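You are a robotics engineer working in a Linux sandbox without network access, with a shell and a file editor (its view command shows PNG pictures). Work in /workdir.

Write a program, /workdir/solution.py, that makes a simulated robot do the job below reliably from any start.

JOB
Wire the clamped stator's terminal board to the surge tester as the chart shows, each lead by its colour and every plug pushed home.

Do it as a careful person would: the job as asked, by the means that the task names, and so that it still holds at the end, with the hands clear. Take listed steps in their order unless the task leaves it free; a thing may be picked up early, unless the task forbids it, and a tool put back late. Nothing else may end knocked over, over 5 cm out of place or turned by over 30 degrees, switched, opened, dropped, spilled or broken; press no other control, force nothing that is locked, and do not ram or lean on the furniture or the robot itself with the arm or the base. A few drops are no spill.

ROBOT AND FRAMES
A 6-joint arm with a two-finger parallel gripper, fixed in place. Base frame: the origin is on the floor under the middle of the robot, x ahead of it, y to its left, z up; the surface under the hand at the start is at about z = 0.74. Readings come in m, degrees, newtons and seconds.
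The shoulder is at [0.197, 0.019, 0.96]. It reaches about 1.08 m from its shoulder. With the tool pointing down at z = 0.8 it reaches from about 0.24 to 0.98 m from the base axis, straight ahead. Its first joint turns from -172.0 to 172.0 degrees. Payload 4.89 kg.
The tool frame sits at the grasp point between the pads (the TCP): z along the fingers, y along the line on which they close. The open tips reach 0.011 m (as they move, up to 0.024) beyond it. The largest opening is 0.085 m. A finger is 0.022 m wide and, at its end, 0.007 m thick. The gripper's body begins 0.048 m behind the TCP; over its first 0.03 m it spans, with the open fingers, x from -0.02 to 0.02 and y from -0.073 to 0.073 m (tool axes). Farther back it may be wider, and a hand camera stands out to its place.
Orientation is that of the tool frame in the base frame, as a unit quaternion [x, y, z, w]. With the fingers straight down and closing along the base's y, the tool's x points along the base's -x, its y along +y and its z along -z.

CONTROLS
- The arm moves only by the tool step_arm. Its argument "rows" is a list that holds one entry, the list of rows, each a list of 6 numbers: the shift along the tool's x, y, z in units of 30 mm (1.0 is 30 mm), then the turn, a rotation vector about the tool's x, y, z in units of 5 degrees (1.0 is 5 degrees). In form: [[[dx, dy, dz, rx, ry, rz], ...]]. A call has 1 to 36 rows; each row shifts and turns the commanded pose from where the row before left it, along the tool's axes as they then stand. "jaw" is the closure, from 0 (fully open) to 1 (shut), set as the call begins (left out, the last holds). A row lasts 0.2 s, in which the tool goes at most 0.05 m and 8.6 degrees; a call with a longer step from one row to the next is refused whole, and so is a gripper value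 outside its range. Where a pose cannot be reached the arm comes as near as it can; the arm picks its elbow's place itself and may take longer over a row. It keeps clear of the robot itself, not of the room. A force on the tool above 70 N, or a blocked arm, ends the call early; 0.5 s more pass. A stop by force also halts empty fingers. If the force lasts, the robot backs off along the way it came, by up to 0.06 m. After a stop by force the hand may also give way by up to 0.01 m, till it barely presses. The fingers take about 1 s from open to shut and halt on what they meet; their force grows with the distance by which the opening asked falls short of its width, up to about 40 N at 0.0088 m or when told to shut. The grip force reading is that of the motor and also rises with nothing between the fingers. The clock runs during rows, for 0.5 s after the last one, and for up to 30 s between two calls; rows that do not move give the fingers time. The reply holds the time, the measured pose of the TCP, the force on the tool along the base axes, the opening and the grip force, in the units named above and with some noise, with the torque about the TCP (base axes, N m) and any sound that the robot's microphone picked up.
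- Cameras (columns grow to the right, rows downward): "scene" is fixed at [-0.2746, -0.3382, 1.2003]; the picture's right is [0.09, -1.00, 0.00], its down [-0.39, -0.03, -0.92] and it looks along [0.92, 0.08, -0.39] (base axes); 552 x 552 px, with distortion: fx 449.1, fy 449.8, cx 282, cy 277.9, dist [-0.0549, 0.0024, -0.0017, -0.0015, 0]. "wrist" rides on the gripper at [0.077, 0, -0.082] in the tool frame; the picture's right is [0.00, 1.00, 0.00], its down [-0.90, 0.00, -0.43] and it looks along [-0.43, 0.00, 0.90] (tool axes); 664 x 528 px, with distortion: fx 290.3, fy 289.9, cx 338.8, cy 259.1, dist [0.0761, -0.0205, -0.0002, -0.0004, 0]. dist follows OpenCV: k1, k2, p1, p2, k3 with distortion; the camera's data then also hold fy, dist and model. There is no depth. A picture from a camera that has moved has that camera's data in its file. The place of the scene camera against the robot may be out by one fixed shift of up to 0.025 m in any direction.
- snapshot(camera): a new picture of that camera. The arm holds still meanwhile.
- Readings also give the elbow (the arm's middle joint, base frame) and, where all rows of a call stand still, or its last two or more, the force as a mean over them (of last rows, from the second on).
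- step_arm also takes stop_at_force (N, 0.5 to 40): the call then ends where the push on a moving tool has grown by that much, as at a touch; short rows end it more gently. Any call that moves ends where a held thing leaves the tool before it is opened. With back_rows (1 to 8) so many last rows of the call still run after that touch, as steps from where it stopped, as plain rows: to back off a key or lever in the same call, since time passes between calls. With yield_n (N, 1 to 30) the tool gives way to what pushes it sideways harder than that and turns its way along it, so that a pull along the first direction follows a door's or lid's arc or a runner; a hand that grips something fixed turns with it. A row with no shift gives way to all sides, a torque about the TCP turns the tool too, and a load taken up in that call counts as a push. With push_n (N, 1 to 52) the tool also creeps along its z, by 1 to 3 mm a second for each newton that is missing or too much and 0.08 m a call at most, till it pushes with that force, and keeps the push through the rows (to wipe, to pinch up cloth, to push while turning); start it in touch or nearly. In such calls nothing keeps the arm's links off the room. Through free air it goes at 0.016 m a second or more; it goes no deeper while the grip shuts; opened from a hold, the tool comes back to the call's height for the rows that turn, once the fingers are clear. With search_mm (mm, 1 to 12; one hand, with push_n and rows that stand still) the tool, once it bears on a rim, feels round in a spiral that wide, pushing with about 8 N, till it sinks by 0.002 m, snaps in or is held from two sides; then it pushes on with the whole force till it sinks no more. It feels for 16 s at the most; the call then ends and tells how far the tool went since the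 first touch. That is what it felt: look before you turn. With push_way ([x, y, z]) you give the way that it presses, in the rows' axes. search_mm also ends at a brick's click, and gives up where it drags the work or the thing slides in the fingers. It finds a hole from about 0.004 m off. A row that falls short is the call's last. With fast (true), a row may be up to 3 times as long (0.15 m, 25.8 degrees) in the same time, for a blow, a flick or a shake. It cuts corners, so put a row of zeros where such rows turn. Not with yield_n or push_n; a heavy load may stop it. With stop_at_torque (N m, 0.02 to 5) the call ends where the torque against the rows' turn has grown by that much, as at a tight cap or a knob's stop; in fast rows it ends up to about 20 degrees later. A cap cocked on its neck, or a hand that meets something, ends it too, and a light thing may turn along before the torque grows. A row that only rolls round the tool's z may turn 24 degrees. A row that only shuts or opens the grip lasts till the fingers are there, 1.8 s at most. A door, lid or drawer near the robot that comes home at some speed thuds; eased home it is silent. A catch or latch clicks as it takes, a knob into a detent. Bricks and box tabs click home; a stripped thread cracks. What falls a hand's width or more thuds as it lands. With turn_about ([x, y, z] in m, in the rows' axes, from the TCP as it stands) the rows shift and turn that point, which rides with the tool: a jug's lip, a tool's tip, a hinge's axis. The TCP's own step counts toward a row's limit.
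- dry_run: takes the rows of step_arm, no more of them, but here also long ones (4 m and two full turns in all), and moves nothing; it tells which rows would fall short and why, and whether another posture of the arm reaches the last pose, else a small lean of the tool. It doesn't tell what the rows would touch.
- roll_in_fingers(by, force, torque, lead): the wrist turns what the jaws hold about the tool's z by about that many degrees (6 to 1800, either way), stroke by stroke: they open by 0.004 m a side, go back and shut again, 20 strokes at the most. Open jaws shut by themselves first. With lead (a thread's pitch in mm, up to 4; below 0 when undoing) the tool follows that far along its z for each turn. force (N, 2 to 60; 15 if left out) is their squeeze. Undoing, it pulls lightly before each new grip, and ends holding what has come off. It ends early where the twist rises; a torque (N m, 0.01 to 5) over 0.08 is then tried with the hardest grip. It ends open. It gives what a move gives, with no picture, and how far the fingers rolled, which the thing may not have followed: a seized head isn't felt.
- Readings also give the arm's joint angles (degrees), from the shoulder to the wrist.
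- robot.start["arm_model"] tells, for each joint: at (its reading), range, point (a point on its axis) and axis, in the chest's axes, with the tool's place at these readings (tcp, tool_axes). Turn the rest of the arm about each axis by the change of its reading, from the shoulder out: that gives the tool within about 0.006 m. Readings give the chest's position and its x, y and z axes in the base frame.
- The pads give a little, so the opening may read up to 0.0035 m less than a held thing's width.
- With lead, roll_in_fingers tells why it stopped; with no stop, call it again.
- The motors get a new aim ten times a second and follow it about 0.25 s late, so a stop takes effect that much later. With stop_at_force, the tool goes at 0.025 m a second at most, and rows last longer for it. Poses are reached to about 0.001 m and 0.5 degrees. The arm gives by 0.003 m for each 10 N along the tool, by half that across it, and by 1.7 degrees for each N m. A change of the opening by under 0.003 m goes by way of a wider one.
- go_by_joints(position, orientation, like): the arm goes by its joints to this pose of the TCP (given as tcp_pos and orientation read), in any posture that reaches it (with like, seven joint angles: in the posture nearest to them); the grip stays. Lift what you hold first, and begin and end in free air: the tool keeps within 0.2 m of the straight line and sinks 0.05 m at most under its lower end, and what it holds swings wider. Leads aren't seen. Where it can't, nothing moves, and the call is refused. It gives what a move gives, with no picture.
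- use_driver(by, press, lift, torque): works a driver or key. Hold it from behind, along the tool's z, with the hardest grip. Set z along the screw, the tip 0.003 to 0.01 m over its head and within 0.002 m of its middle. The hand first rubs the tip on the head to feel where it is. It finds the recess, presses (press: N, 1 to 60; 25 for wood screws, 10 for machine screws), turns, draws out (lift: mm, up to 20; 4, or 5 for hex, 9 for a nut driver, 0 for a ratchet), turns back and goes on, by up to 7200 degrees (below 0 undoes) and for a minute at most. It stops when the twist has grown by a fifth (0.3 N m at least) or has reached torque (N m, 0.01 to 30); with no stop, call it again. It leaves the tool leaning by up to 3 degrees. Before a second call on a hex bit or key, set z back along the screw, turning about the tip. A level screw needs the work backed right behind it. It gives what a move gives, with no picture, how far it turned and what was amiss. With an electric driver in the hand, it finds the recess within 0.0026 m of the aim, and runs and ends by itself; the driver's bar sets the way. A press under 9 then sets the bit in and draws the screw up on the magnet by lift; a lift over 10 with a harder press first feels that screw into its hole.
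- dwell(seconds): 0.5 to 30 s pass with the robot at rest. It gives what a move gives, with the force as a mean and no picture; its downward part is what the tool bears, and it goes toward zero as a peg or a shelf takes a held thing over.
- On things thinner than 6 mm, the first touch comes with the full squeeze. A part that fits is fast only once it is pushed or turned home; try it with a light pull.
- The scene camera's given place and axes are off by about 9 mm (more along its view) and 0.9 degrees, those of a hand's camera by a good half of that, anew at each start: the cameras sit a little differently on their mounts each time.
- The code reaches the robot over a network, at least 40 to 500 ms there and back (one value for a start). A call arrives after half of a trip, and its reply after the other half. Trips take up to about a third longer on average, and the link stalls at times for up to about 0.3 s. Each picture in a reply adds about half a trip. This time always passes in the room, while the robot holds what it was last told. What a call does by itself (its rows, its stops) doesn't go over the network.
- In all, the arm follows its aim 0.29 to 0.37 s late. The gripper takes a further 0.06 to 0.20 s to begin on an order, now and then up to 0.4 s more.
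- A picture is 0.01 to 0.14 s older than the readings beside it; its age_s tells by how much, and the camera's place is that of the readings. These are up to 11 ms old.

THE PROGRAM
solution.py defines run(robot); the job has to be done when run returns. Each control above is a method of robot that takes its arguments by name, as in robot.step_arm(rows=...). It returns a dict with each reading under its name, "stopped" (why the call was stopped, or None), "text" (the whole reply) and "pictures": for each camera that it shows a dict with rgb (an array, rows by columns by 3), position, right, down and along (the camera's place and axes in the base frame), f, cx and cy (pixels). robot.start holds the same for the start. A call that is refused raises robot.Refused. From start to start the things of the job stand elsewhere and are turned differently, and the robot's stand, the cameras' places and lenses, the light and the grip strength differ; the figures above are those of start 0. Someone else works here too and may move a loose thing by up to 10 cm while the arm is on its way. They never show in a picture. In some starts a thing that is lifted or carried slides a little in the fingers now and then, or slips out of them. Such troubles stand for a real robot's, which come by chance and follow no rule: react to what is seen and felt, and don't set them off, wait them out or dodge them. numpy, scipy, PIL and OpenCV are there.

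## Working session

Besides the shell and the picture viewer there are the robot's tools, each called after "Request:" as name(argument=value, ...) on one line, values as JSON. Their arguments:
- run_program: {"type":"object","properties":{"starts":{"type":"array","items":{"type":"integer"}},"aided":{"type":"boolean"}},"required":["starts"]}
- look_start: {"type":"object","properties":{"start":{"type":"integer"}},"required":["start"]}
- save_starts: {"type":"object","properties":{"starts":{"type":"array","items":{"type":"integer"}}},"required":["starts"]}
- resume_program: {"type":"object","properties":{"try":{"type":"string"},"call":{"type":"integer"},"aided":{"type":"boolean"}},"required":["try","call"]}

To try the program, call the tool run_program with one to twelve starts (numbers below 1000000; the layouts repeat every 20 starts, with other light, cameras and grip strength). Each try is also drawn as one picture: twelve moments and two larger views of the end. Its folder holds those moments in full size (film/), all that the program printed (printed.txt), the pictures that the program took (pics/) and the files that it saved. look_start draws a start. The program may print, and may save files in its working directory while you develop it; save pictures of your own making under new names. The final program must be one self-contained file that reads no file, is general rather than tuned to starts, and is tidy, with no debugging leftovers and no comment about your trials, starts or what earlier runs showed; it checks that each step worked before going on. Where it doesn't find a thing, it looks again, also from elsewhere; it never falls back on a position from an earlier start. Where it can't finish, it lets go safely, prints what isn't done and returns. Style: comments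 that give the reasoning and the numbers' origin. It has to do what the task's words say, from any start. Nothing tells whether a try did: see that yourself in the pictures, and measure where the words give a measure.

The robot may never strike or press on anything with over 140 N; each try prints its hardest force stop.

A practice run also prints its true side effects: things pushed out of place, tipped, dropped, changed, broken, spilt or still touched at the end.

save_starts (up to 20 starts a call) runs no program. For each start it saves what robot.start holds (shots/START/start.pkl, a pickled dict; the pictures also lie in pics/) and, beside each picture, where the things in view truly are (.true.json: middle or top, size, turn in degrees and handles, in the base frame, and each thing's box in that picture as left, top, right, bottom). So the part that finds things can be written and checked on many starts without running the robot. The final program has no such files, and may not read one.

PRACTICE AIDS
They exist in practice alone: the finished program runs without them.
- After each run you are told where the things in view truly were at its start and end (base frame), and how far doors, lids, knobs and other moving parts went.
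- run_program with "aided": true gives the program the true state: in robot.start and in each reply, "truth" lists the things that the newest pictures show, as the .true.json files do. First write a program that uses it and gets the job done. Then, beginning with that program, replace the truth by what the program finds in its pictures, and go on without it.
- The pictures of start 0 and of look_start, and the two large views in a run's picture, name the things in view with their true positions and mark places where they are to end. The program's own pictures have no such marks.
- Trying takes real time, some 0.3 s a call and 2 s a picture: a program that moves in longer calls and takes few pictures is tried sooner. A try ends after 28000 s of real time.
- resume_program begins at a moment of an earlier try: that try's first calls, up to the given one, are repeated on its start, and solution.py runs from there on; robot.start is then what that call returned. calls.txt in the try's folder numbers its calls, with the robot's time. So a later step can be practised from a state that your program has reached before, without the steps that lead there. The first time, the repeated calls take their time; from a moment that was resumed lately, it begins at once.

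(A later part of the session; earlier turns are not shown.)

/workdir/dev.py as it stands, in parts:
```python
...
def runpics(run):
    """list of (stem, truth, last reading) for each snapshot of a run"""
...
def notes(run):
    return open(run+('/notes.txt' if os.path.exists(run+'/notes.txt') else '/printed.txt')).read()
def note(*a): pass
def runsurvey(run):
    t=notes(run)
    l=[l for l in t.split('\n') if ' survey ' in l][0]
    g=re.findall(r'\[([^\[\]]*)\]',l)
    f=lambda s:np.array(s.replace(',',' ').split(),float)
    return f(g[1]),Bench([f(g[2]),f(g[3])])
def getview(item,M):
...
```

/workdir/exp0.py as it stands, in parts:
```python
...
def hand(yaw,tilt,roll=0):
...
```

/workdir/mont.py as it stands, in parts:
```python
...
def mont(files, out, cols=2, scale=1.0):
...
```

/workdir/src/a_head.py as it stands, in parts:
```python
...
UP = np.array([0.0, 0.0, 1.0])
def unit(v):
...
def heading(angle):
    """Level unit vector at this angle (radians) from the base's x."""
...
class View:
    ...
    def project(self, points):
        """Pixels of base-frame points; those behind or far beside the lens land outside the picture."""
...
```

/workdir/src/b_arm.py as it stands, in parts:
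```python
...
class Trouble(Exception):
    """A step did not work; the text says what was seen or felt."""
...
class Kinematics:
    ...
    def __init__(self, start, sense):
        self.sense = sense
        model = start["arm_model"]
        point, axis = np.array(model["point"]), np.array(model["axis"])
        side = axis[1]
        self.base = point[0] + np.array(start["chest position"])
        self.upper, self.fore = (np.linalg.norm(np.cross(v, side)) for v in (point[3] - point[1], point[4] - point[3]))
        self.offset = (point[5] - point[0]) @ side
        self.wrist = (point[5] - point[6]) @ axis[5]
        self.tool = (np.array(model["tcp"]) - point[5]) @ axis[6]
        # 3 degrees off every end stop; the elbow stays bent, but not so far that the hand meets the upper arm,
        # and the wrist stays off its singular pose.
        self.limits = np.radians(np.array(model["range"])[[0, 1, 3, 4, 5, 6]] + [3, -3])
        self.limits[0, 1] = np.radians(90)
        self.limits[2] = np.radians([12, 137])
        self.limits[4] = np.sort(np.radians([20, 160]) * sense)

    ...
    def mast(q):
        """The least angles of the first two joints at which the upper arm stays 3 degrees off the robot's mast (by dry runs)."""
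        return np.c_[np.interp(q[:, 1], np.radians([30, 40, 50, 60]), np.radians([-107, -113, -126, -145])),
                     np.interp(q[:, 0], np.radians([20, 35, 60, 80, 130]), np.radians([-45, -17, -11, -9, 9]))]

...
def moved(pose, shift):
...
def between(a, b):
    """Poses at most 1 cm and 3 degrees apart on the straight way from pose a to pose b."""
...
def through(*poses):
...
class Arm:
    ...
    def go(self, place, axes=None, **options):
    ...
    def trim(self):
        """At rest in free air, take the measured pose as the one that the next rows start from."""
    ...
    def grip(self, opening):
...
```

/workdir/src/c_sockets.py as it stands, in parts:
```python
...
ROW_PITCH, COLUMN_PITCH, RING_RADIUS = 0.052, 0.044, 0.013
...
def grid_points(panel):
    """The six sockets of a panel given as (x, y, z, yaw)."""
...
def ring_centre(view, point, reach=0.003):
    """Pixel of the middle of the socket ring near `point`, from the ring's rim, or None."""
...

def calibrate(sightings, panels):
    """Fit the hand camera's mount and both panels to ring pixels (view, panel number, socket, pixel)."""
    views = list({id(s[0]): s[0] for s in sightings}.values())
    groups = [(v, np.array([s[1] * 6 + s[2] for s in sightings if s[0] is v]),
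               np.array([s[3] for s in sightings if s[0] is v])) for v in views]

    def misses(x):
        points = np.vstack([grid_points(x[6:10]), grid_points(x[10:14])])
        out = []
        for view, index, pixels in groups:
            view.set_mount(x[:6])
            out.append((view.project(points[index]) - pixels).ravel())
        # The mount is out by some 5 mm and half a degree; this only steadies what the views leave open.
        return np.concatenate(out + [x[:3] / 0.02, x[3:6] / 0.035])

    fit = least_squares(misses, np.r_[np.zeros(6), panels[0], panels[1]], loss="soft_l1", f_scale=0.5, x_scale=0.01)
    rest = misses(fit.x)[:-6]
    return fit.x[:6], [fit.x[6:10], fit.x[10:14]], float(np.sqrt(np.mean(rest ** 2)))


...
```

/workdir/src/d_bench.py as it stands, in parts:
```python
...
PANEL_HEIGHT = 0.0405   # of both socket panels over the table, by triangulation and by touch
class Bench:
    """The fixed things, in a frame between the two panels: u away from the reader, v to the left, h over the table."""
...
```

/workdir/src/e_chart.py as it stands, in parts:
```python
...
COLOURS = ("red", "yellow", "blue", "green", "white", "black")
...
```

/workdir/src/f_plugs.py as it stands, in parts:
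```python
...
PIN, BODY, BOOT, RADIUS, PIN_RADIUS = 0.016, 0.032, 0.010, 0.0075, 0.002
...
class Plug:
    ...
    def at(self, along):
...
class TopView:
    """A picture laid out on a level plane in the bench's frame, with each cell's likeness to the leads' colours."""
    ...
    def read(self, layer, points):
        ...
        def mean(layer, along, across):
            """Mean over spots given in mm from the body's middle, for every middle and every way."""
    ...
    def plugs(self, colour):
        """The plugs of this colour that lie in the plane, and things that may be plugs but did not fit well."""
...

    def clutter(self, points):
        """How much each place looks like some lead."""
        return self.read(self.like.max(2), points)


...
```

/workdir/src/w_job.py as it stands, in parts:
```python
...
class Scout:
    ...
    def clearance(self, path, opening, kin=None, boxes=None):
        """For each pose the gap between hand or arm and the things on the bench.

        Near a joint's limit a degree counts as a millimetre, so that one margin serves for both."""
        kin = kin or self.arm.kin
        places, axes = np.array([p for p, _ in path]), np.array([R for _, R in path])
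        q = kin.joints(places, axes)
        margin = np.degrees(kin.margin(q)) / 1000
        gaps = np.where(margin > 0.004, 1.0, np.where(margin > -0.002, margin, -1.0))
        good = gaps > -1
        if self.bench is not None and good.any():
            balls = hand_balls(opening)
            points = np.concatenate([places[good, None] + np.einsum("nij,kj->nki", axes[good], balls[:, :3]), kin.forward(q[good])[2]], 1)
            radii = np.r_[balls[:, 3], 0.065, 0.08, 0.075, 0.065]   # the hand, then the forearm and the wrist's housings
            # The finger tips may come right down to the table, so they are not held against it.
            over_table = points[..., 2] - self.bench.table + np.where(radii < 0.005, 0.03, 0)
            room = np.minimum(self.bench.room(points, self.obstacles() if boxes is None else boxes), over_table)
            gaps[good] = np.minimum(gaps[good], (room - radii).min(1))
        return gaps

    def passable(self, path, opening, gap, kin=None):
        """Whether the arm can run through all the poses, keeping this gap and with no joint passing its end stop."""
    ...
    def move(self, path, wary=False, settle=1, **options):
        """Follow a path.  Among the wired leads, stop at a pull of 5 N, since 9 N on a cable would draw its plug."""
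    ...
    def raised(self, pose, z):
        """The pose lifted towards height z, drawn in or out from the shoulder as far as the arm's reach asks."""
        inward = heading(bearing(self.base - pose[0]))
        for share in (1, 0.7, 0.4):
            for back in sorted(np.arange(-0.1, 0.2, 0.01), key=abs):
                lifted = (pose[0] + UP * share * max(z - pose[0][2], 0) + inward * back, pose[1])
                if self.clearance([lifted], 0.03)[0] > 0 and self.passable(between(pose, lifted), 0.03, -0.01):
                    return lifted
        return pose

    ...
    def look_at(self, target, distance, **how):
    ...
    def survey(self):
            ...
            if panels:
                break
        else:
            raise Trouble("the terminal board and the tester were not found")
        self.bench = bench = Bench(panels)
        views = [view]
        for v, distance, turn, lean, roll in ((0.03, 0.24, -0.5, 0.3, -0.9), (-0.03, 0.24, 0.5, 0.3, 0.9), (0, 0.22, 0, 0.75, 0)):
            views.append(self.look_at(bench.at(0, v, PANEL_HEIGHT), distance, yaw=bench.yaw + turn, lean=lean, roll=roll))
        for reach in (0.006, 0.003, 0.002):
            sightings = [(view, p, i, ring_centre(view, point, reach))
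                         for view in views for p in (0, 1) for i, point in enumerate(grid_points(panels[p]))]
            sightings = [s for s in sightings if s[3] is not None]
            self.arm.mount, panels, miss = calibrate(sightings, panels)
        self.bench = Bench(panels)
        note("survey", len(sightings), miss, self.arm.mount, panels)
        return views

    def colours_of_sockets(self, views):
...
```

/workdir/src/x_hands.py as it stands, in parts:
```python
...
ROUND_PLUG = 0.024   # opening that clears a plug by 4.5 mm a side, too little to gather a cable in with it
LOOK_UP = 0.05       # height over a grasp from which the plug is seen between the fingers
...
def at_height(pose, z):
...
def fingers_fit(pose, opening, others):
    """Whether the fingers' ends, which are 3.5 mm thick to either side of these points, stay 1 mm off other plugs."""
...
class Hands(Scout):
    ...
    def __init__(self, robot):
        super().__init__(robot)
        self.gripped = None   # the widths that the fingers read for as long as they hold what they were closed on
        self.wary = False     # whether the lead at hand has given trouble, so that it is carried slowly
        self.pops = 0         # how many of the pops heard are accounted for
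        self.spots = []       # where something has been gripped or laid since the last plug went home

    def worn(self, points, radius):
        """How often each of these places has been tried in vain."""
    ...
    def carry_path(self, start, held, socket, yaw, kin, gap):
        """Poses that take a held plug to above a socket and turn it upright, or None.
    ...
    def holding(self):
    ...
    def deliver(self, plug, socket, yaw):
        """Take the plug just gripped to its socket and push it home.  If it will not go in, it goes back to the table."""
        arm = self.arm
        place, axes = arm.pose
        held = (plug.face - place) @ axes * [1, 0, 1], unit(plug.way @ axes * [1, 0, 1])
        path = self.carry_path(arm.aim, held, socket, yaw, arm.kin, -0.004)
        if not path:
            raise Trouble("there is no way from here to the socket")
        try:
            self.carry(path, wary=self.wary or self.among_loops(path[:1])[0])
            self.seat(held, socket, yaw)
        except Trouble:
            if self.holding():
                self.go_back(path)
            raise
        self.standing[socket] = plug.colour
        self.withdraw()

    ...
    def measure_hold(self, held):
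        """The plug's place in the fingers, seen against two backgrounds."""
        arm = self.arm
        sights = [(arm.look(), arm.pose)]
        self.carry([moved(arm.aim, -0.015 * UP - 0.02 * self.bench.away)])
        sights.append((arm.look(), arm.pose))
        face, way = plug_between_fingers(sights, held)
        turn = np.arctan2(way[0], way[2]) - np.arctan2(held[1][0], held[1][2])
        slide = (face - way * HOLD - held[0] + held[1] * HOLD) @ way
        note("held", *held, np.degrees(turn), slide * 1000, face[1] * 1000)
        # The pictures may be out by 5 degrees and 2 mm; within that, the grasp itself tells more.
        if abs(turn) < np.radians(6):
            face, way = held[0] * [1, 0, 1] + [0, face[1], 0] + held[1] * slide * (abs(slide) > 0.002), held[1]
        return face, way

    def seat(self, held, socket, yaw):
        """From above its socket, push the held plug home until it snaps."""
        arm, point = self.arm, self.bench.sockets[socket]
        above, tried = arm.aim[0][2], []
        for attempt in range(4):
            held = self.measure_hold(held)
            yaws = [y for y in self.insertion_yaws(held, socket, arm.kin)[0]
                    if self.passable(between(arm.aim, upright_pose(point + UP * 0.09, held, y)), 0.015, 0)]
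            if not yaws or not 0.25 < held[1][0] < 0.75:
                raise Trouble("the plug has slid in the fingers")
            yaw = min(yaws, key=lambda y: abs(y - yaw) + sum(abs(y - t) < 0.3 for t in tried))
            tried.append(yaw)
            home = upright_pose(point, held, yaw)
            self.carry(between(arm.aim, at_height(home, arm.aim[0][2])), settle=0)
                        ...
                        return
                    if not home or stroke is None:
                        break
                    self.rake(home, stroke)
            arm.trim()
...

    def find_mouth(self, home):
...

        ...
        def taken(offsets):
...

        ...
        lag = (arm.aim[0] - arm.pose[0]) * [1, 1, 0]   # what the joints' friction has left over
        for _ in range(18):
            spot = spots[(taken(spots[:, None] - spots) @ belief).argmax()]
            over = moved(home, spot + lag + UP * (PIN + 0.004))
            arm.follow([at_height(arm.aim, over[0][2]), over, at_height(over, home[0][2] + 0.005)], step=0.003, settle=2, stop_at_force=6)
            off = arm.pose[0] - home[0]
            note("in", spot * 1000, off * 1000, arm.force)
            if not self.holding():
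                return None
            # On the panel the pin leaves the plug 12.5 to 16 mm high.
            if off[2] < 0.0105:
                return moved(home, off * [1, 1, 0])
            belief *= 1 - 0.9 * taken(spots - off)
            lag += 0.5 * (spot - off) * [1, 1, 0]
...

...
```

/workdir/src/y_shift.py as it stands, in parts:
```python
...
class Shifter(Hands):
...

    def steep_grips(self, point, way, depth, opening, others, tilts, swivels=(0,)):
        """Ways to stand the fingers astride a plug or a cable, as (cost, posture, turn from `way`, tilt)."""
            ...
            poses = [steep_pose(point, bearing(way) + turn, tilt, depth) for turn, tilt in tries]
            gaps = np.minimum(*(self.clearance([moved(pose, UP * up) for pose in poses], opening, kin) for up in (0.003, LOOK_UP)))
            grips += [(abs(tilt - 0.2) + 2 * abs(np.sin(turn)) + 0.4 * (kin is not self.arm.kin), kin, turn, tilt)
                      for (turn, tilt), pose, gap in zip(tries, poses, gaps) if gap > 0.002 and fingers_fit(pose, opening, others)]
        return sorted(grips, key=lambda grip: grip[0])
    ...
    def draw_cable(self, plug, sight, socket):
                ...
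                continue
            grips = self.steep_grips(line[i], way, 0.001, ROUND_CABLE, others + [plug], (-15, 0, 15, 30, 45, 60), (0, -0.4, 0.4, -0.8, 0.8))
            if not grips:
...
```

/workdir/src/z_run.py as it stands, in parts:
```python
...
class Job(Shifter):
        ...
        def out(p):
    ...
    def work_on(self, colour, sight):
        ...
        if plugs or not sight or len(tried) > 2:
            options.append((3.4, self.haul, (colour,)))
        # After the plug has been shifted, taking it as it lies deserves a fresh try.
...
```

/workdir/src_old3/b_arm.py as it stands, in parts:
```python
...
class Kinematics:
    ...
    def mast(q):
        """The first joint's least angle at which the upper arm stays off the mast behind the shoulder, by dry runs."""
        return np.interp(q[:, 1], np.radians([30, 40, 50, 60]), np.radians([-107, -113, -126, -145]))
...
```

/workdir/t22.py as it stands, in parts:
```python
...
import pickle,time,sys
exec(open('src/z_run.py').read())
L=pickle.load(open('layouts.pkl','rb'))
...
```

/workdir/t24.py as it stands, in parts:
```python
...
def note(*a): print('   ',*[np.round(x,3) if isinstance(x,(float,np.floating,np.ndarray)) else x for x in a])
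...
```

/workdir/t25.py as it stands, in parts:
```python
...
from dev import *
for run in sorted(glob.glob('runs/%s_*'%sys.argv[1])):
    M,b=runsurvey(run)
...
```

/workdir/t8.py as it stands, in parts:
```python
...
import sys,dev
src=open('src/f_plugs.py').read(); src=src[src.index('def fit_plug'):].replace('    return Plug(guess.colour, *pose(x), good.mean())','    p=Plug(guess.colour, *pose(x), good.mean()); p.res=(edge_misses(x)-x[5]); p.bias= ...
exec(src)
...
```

```bash
cd /workdir && cat > sub.py <<'E'
def sub(f,a,b):
    f='src/'+f; t=open(f).read(); assert t.count(a)==1,(f,t.count(a),a); open(f,'w').write(t.replace(a,b))
E
python3 - <<'E'
from sub import sub
sub('b_arm.py','''        # 3 degrees off every end stop; the elbow''','''        # A degree off every end stop; the elbow''')
sub('b_arm.py','+ [3, -3])','+ [1, -1])')
sub('b_arm.py','np.radians([12, 137])','np.radians([10, 139])')
sub('b_arm.py','np.radians([20, 160])','np.radians([18, 162])')
sub('b_arm.py','stays 3 degrees off the','stays off the')
sub('b_arm.py','[-107, -113, -126, -145]','[-108, -114, -127, -146]')
sub('b_arm.py','[-45, -17, -11, -9, 9]','[-45, -19, -13, -11, 7]')
sub('w_job.py','np.where(margin > -0.002, margin, -1.0)','np.where(margin > 0, margin, -1.0)')
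sub('w_job.py','if self.clearance([lifted], 0.03)[0] > 0 and','if self.clearance([lifted], 0.03)[0] > 0.004 and')
# --- survey
sub('w_job.py','''        for reach in (0.006, 0.003, 0.002):
            sightings = [(view, p, i, ring_centre(view, point, reach))
                         for view in views for p in (0, 1) for i, point in enumerate(grid_points(panels[p]))]
            sightings = [s for s in sightings if s[3] is not None]
            self.arm.mount, panels, miss = calibrate(sightings, panels)
        self.bench = Bench(panels)
        note("survey", len(sightings), miss, self.arm.mount, panels)
        return views
''','''        # Glare can hide a ring, so more views are added till every socket has shown in two.
        for distance, turn, lean in ((0.28, 0, 0.1), (0.26, -0.3, 0.6), (0.26, 0.3, 0.6), (0.2, 0, 0.4)):
            panels = [best_window(views, panel) for panel in panels]
            for reach in (0.006, 0.003, 0.002):
                sightings = [(view, p, i, ring_centre(view, point, reach))
                             for view in views for p in (0, 1) for i, point in enumerate(grid_points(panels[p]))]
                sightings = [s for s in sightings if s[3] is not None]
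                self.arm.mount, panels, miss = calibrate(sightings, panels)
            self.bench = bench = Bench(panels)
            if np.bincount([6 * s[1] + s[2] for s in sightings], minlength=12).min() >= 2 and miss < 0.5:
                note("survey", len(sightings), miss, self.arm.mount, panels)
                return views
            views.append(self.look_at(bench.at(0, 0, PANEL_HEIGHT), distance, yaw=bench.yaw + turn, lean=lean))
        raise Trouble("not all twelve sockets were found")
''')
sub('c_sockets.py','''def calibrate(''','''def best_window(views, panel):
    """The panel moved by whole rows and columns to where most of its six rings are seen."""
    away, left = heading(panel[3]) * ROW_PITCH, heading(panel[3] + np.pi / 2) * COLUMN_PITCH
    seen = np.array([[sum(ring_centre(view, panel[:3] + away * row + left * column, 0.006) is not None for view in views)
                      for column in range(-2, 3)] for row in (-1.5, -0.5, 0.5, 1.5)])
    row, column = max(product(range(3), repeat=2), key=lambda corner: seen[corner[0]:, corner[1]:][:2, :3].sum())
    return np.r_[panel[:3] + away * (row - 1) + left * (column - 1), panel[3]]


def calibrate(''')
# --- letting go
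sub('x_hands.py','''        self.gripped = None
        if self.arm.width < 0.02:
            self.arm.grip(ROUND_PLUG)
        self.arm.trim()
        self.move(between(self.arm.aim, self.raised(self.arm.aim, self.arm.aim[0][2] + 0.05)), step=0.02, settle=0)
''','''        """Open and lift the hand.  If it has carried a lead, it comes upright, so that the cable slides off the fingers."""
        arm, carried, self.gripped = self.arm, self.gripped, None
        if arm.width < 0.02:
            arm.grip(ROUND_PLUG)
        arm.trim()
        place, axes = arm.aim
        tips, lean, paths = place + 0.02 * axes[:, 2], np.arccos(-axes[2, 2]), []
        for rest in (0.1, 0.3, 0.5) if carried and lean > 0.7 else ():
            turn = Rot.from_rotvec(unit(np.cross(UP, axes[:, 2])) * (lean - rest)).as_matrix()
            steep = (tips + turn @ (place - tips) + 0.02 * UP, turn @ axes)
            paths.append(through(arm.aim, steep, moved(steep, 0.06 * UP)))
        plain = between(arm.aim, self.raised(arm.aim, place[2] + 0.05))
        self.move(next((path for path in paths if self.passable(path, ROUND_PLUG, 0)), plain), step=0.02, settle=0)
''')
# --- dabbing and pushing
sub('x_hands.py','''        for _ in range(18):
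''','''        heights = []
        for _ in range(14):
''')
sub('x_hands.py','''            off = arm.pose[0] - home[0]
            note("in", spot * 1000, off * 1000, arm.force)
            if not self.holding():
                return None
            # On the panel the pin leaves the plug 12.5 to 16 mm high.
            if off[2] < 0.0105:
                return moved(home, off * [1, 1, 0])
''','''            heights.append(arm.pose[0][2] - home[0][2])
            # On the panel the pin leaves the plug 14 to 16 mm high; a little lower, it is sticking in the mouth.
            if 0.0105 < heights[-1] < (heights[-2] - 0.0017 if len(heights) > 1 else 0.013):
                note("stick", heights[-1] * 1000)
                arm.go(*at_height(arm.aim, home[0][2] + 0.005), step=0.003, settle=2, stop_at_force=10)
            off = arm.pose[0] - home[0]
            note("in", spot * 1000, off * 1000, arm.force)
            if self.holding() and off[2] < 0.0105:
                return moved(home, off * [1, 1, 0])
            # Touches that keep coming too early, or later and later, show that the plug is not held as measured.
            if not self.holding() or len(heights) > 2 and (min(heights[-3:]) > 0.0185 or max(heights[-2:]) < np.median(heights[:3]) - 0.0008):
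                return None
''')
sub('x_hands.py','''                    if not home or stroke is None:
                        break
''','''                    if home and arm.pose[0][2] < home[0][2] - 0.004:
                        raise Trouble("the plug gave way in the fingers instead of going in")
                    if not home or stroke is None:
                        break
''')
sub('x_hands.py','''        # The pictures may be out by 5 degrees and 2 mm; within that, the grasp itself tells more.
        if abs(turn) < np.radians(6):''','''        # The pictures may be out by -7 to 4 degrees and by 2 mm; within that, the grasp itself tells more.
        if -7 < np.degrees(turn) < 4:''')
sub('x_hands.py','''        path = self.carry_path(arm.aim, held, socket, yaw, arm.kin, -0.004)
''','''        path = self.carry_path(arm.aim, held, socket, yaw, arm.kin, -0.004)
''')
# --- cable grips
sub('y_shift.py','''    def steep_grips(self, point, way, depth, opening, others, tilts, swivels=(0,)):''','''    def steep_grips(self, point, way, depth, opening, others, tilts, swivels=(0,), least=0.002):''')
sub('y_shift.py','''            gaps = np.minimum(*(self.clearance([moved(pose, UP * up) for pose in poses], opening, kin) for up in (0.003, LOOK_UP)))
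            grips += [(abs(tilt - 0.2) + 2 * abs(np.sin(turn)) + 0.4 * (kin is not self.arm.kin), kin, turn, tilt)
                      for (turn, tilt), pose, gap in zip(tries, poses, gaps) if gap > 0.002 and fingers_fit(pose, opening, others)]''',
'''            gaps = np.min([self.clearance([moved(pose, UP * up) for pose in poses], opening, kin) for up in (0.003, 0.025, LOOK_UP)], 0)
            grips += [(abs(tilt - 0.2) + 2 * abs(np.sin(turn)) + 0.4 * (kin is not self.arm.kin) + 100 * max(0.008 - gap, 0), kin, turn, tilt)
                      for (turn, tilt), pose, gap in zip(tries, poses, gaps) if gap > least and fingers_fit(pose, opening, others)]''')
sub('y_shift.py','(0, -0.4, 0.4, -0.8, 0.8))','(0, -0.4, 0.4), 0.004)')
sub('z_run.py','options.append((3.4, self.haul, (colour,)))','options.append((5.2, self.haul, (colour,)))')
E
grep -n "counts" src/z_run.py; cat t24.py | head -50
```

```text
63:        counts = tried if not tried or tried[-1] == self.connect else [way for way in tried if way != self.connect]
64:        for _, way, arguments in sorted(options, key=lambda option: option[0] + counts.count(option[1])):
# offline dry test of the decision code on saved pictures
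from t22 import *
import dev
def note(*a): print('   ',*[np.round(x,3) if isinstance(x,(float,np.floating,np.ndarray)) else x for x in a])
dev.note=note
import t22; t22.note=note
class Stop(Exception): pass
def stop(*a,**k): raise Stop
for run,ks in (('012_start17',(6,7)),('012_start2',(6,7)),('012_start4',(6,7))):
  for k in ks:
    J=job(int(run.split('start')[1])); M,b=runsurvey('runs/'+run); J.bench=b; v=getview(runpics('runs/'+run)[k-1],M)
    J.look_at=lambda *a,**k:v; J.grip_plug=J.grip_cable=J.reach_standing=stop
    sv=np.sign(b.local(v.pos)[1]); J.side=sv
    t=time.time()
    for n in range(5):
        try: J.work_on(*J.choose(list(COLOURS)))
        except Stop: pass
        except Trouble as e: print(e)
        print(run,k,'t',round(time.time()-t,1))
```

```bash
cd /workdir && python3 - <<'E'
from sub import sub
sub('z_run.py','options.append((5.2, self.haul, (colour,)))','options.append((5.2 - 0.25 * len(tried), self.haul, (colour,)))')
sub('f_plugs.py','''    def clutter(self, points):''','''    def flanks(self, plug):
        """How much it looks as if another lead's cable ran right beside the plug, where the pads' corners would pinch it."""
        across = np.array([-0.0125, -0.011, -0.0095, 0.0095, 0.011, 0.0125])[:, None, None] * np.cross(UP, plug.way)
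        points = plug.face - np.linspace(0.014, 0.028, 6)[:, None] * plug.way + across
        like = self.read(self.like, points).mean(1).max(0)
        return np.delete(like, COLOURS.index(plug.colour)).max()

    def clutter(self, points):''')
E
cat > t26.py <<'E'
import sys
from dev import *
ims=[]
for run in sorted(glob.glob('runs/%s_*'%sys.argv[1])):
    M,b=runsurvey(run); P=runpics(run); out=[]
    for l in open(run+'/notes.txt'):
        w=l.split(); n=int(w[0][1:]); k=int(w[1][1:])
        if w[3]=='==': col=w[4]
        if w[3]=='plan':
            f=b.at(*[float(x) for x in re.findall(r'\[([^\[\]]*)\]',l)[-1].split()])
            v=getview(P[k-1],M); top=TopView(v,b,RADIUS,f,0.08); ps=top.plugs(col)[0]
            if not ps: continue
            p=min(ps,key=lambda p:np.linalg.norm(p.face-f)); s=TopView(v,b,0.002,f,0.08).flanks(p)
            out.append('%s%d:%.2f'%(col[0],n,s))
            if s>0.25:
                u=v.project(p.middle).round().astype(int); im=np.pad(v.rgb,((40,40),(40,40),(0,0)))[u[1]:u[1]+80,u[0]:u[0]+80,::-1]
                im=cv2.resize(im,None,fx=2.5,fy=2.5,interpolation=cv2.INTER_CUBIC); cv2.putText(im,'%s %d %.2f'%(run[14:],n,s),(3,16),0,0.5,(255,0,255),1); ims.append(im)
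    print(run[5:],' '.join(out))
mont(ims,'v/a.png',7,1)
E
python3 t26.py 013
```

```text
013_start10 y17:0.15 y39:0.20 g60:0.00 g81:0.09 b103:0.05 b125:0.00 r165:0.02 r185:0.53 b223:0.08 b243:0.24 w264:0.01 w279:0.16 w298:0.38
013_start13 y45:0.63 y65:0.16 g89:0.00 b168:0.05 b238:0.00 b260:0.96 r314:0.02 r333:0.04 w354:0.00 w373:0.06
013_start14 y19:0.00 b71:0.01 g93:0.00 b112:0.18 g135:0.03 y159:0.20 y226:0.58 y233:0.59 r238:0.06 y252:0.59 r259:0.16 y273:0.58 b278:0.20 r311:0.08 b348:0.35 r431:0.38 r443:0.31 r455:0.14 r467:0.32 r491:0.35 w563:0.81
013_start16 y19:0.08 y59:1.00 g82:0.01 g101:0.25 b236:0.32 b380:0.02 b404:0.09 b426:0.00 w435:0.00 w454:0.00 b491:0.00 b512:0.84 b524:0.07
013_start17 y33:0.03 g157:0.03 b195:0.00 b214:0.00 g254:0.01 g294:0.29 y318:0.01 y340:0.16 b390:0.00 b413:0.04 r435:0.00 r457:0.12 w477:0.01
013_start18 g33:0.00 g52:0.03 g95:0.15 g152:0.18 g282:0.11 b341:0.00 b360:0.00 y384:0.00 y405:0.34 r426:0.39 r544:0.05
013_start19 g34:0.02 g53:0.00 y103:0.09 b123:0.00 b142:0.00 b164:0.08 b184:0.11 r224:0.00 r249:0.30 w292:0.00 w299:0.00 w321:0.45 w342:0.36
013_start2 y17:0.11 y36:0.46 g85:0.02 g104:0.07 b125:0.17 b145:0.18 r167:0.03 r186:0.19 w205:0.02 w226:0.18 b246:0.00 b265:0.00
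013_start4 y44:0.01 g64:0.00 g84:0.06 b104:0.00 b123:0.00 b143:0.05 b169:0.09 r189:0.11 r210:0.30 w231:0.01 w256:0.02
013_start5 y19:0.00 y69:0.16 y91:0.03 g114:0.22 g133:0.05 b153:0.01 b174:0.00 b196:0.00 b216:0.23 r302:0.01 r321:0.01 w363:0.00 w387:0.40
013_start7 y23:0.05 y43:0.34 g64:0.00 g83:0.02 b102:0.00 b121:0.00 b161:0.00 b183:0.02 r203:0.00 r222:0.03 w246:0.00 w368:0.46 w387:0.01
013_start9 g57:0.01 y94:0.02 y116:0.27 b138:0.00 b157:0.00 b209:0.63 r233:0.04 r253:0.00 w274:0.07 w301:0.44
```

View /workdir/v/a.png

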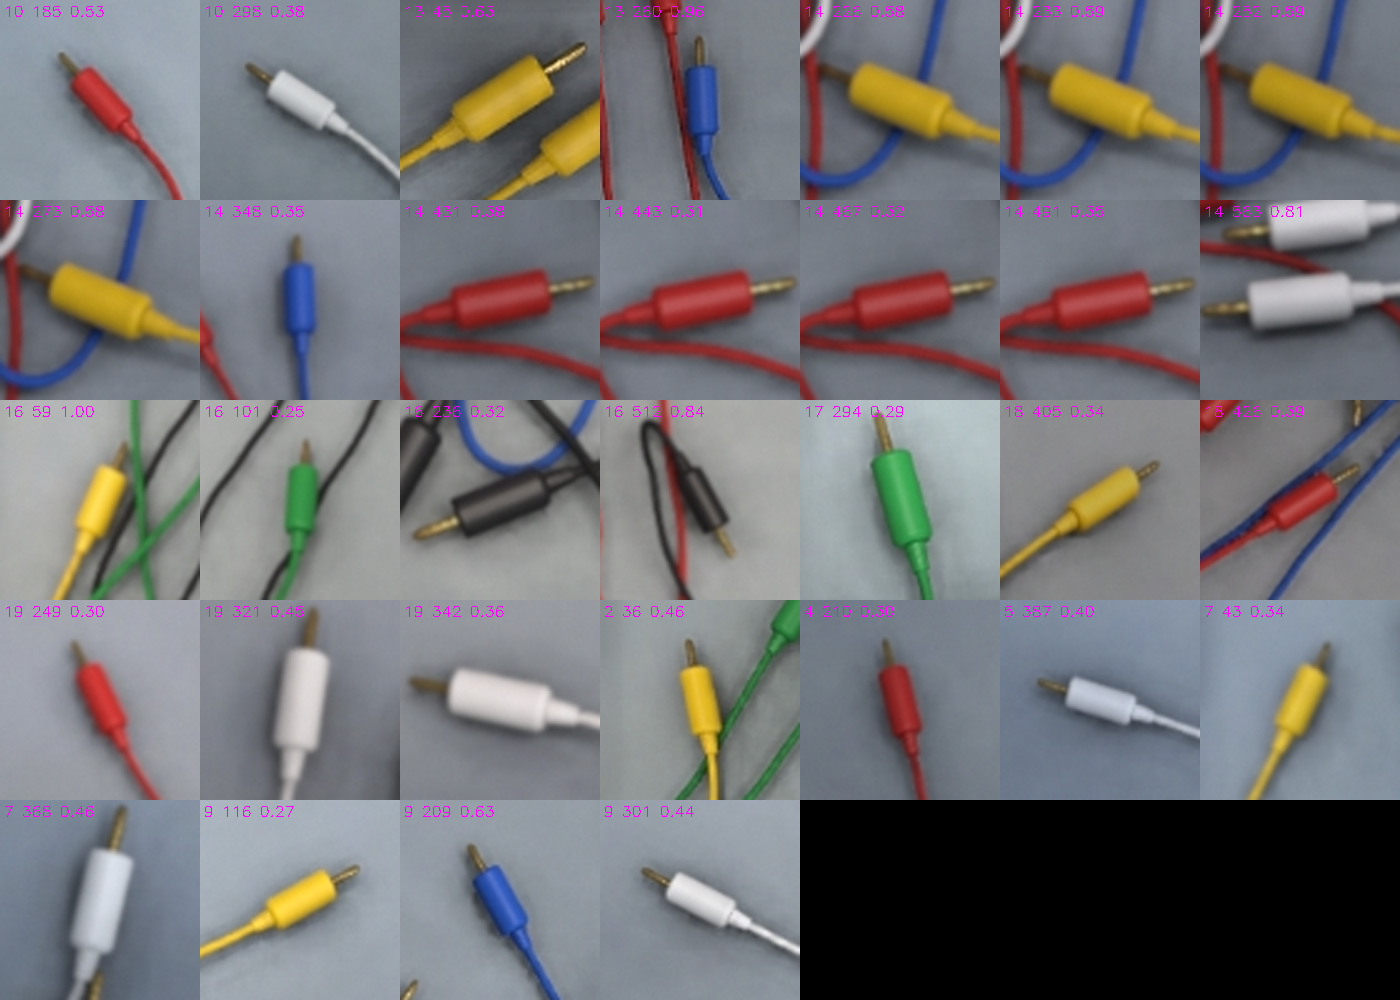

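```bash
cd /workdir; ls; cat build.sh; wc -l src/*; cat devwrap.py
```

```text
__pycache__
build.sh
dev.py
devwrap.py
exp0.py
exp1.py
exp2.py
exp3.py
exp4.py
exp5.py
exp6.py
exp7.py
exp8.py
held.pkl
layouts.pkl
lib.py
mkres.py
mont.py
nt.sh
pics
pm.py
runs
shots
solution.py
src
src_old1
src_old2
src_old3
start0
sub.py
t1.py
t10.py
t11.py
t12.py
t13.py
t14.py
t15.py
t16.py
t17.py
t18.py
t19.py
t2.py
t20.py
t21.py
t22.py
t23.py
t24.py
t25.py
t26.py
t3.py
t4.py
t5.py
t6.py
t7.py
t8.py
t9.py
tl.py
v
#!/bin/bash
# build.sh [experiment]: development build of solution.py
cd /workdir
if [ -n "$1" ]; then cat src/[a-y]_*.py $1 devwrap.py > solution.py; else cat src/[a-z]_*.py devwrap.py > solution.py; fi
python3 -m py_compile solution.py
    80 src/a_head.py
   212 src/b_arm.py
   122 src/c_sockets.py
    51 src/d_bench.py
    70 src/e_chart.py
   250 src/f_plugs.py
   257 src/w_job.py
   360 src/x_hands.py
   246 src/y_shift.py
   140 src/z_run.py
  1788 total

# ---- development wrapper
import json as _json, pickle as _pickle
np.set_printoptions(precision=4, suppress=True, linewidth=220)
_SKIP=('time_s','tcp_pos','orientation','wrist_force','wrist_torque','width','gripper_force','joint angles','elbow','chest position','chest axes',"joints allow a turn about the tool's z of",'truth','mean force')
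_LIMIT=1900
class _Late(BaseException): pass
class _Spy:
    def __init__(s,robot):
        s._r=robot; s.start=robot.start; s.Refused=robot.Refused; s.n=0; s.pics=0; s.last=robot.start; s.truth=robot.start.get('truth')
        s.f=open('log.jsonl','w'); s.notes=open('notes.txt','w'); s.told=[]
    def __getattr__(s,name):
        fn=getattr(s._r,name)
        def call(**kw):
            if s.last['time_s']-s.start['time_s']>_LIMIT: raise _Late()
            r=fn(**kw); s.n+=1
            rec={k:v for k,v in r.items() if k not in('pictures','text')}
            rec['call']=s.n; rec['name']=name; rec['kw']={k:v for k,v in kw.items() if k!='rows'}
            if 'rows' in kw: rec['nrows']=len(kw['rows'][0])
            if r.get('truth') is not None: s.truth=r['truth']
            if name=='snapshot':
                s.pics+=1; rec['pic']=s.pics; rec['position']=list(r['pictures'][kw['camera']]['position'])
            elif 'tcp_pos' in r:
                s.last=r
                extra=[l for l in r['text'].split('\n') if l.split(':')[0] not in _SKIP]
                rec['extra']=extra
                extra=[e[:70] for e in extra if not e.startswith('stop') and e not in s.told]
                s.told+=[e for e in extra if e.startswith('hardest')]
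                if extra or r['stopped']: note('  ~',(r['stopped'] or '')[:60],extra)
            s.f.write(_json.dumps(rec,default=lambda o:np.asarray(o).tolist())+'\n'); s.f.flush()
            return r
        return call
_SPY=None
def note(*a):
    print(f'[{_SPY.n} p{_SPY.pics} t{_SPY.last["time_s"]}]',*[round(float(x),4) if isinstance(x,(float,np.floating)) else x for x in a],file=_SPY.notes,flush=True)
_run=run
def run(robot):
    global _SPY
    _SPY=_Spy(robot)
    try: _run(_SPY)
    except _Late: print('DEV TIME LIMIT')
    note('end')
```

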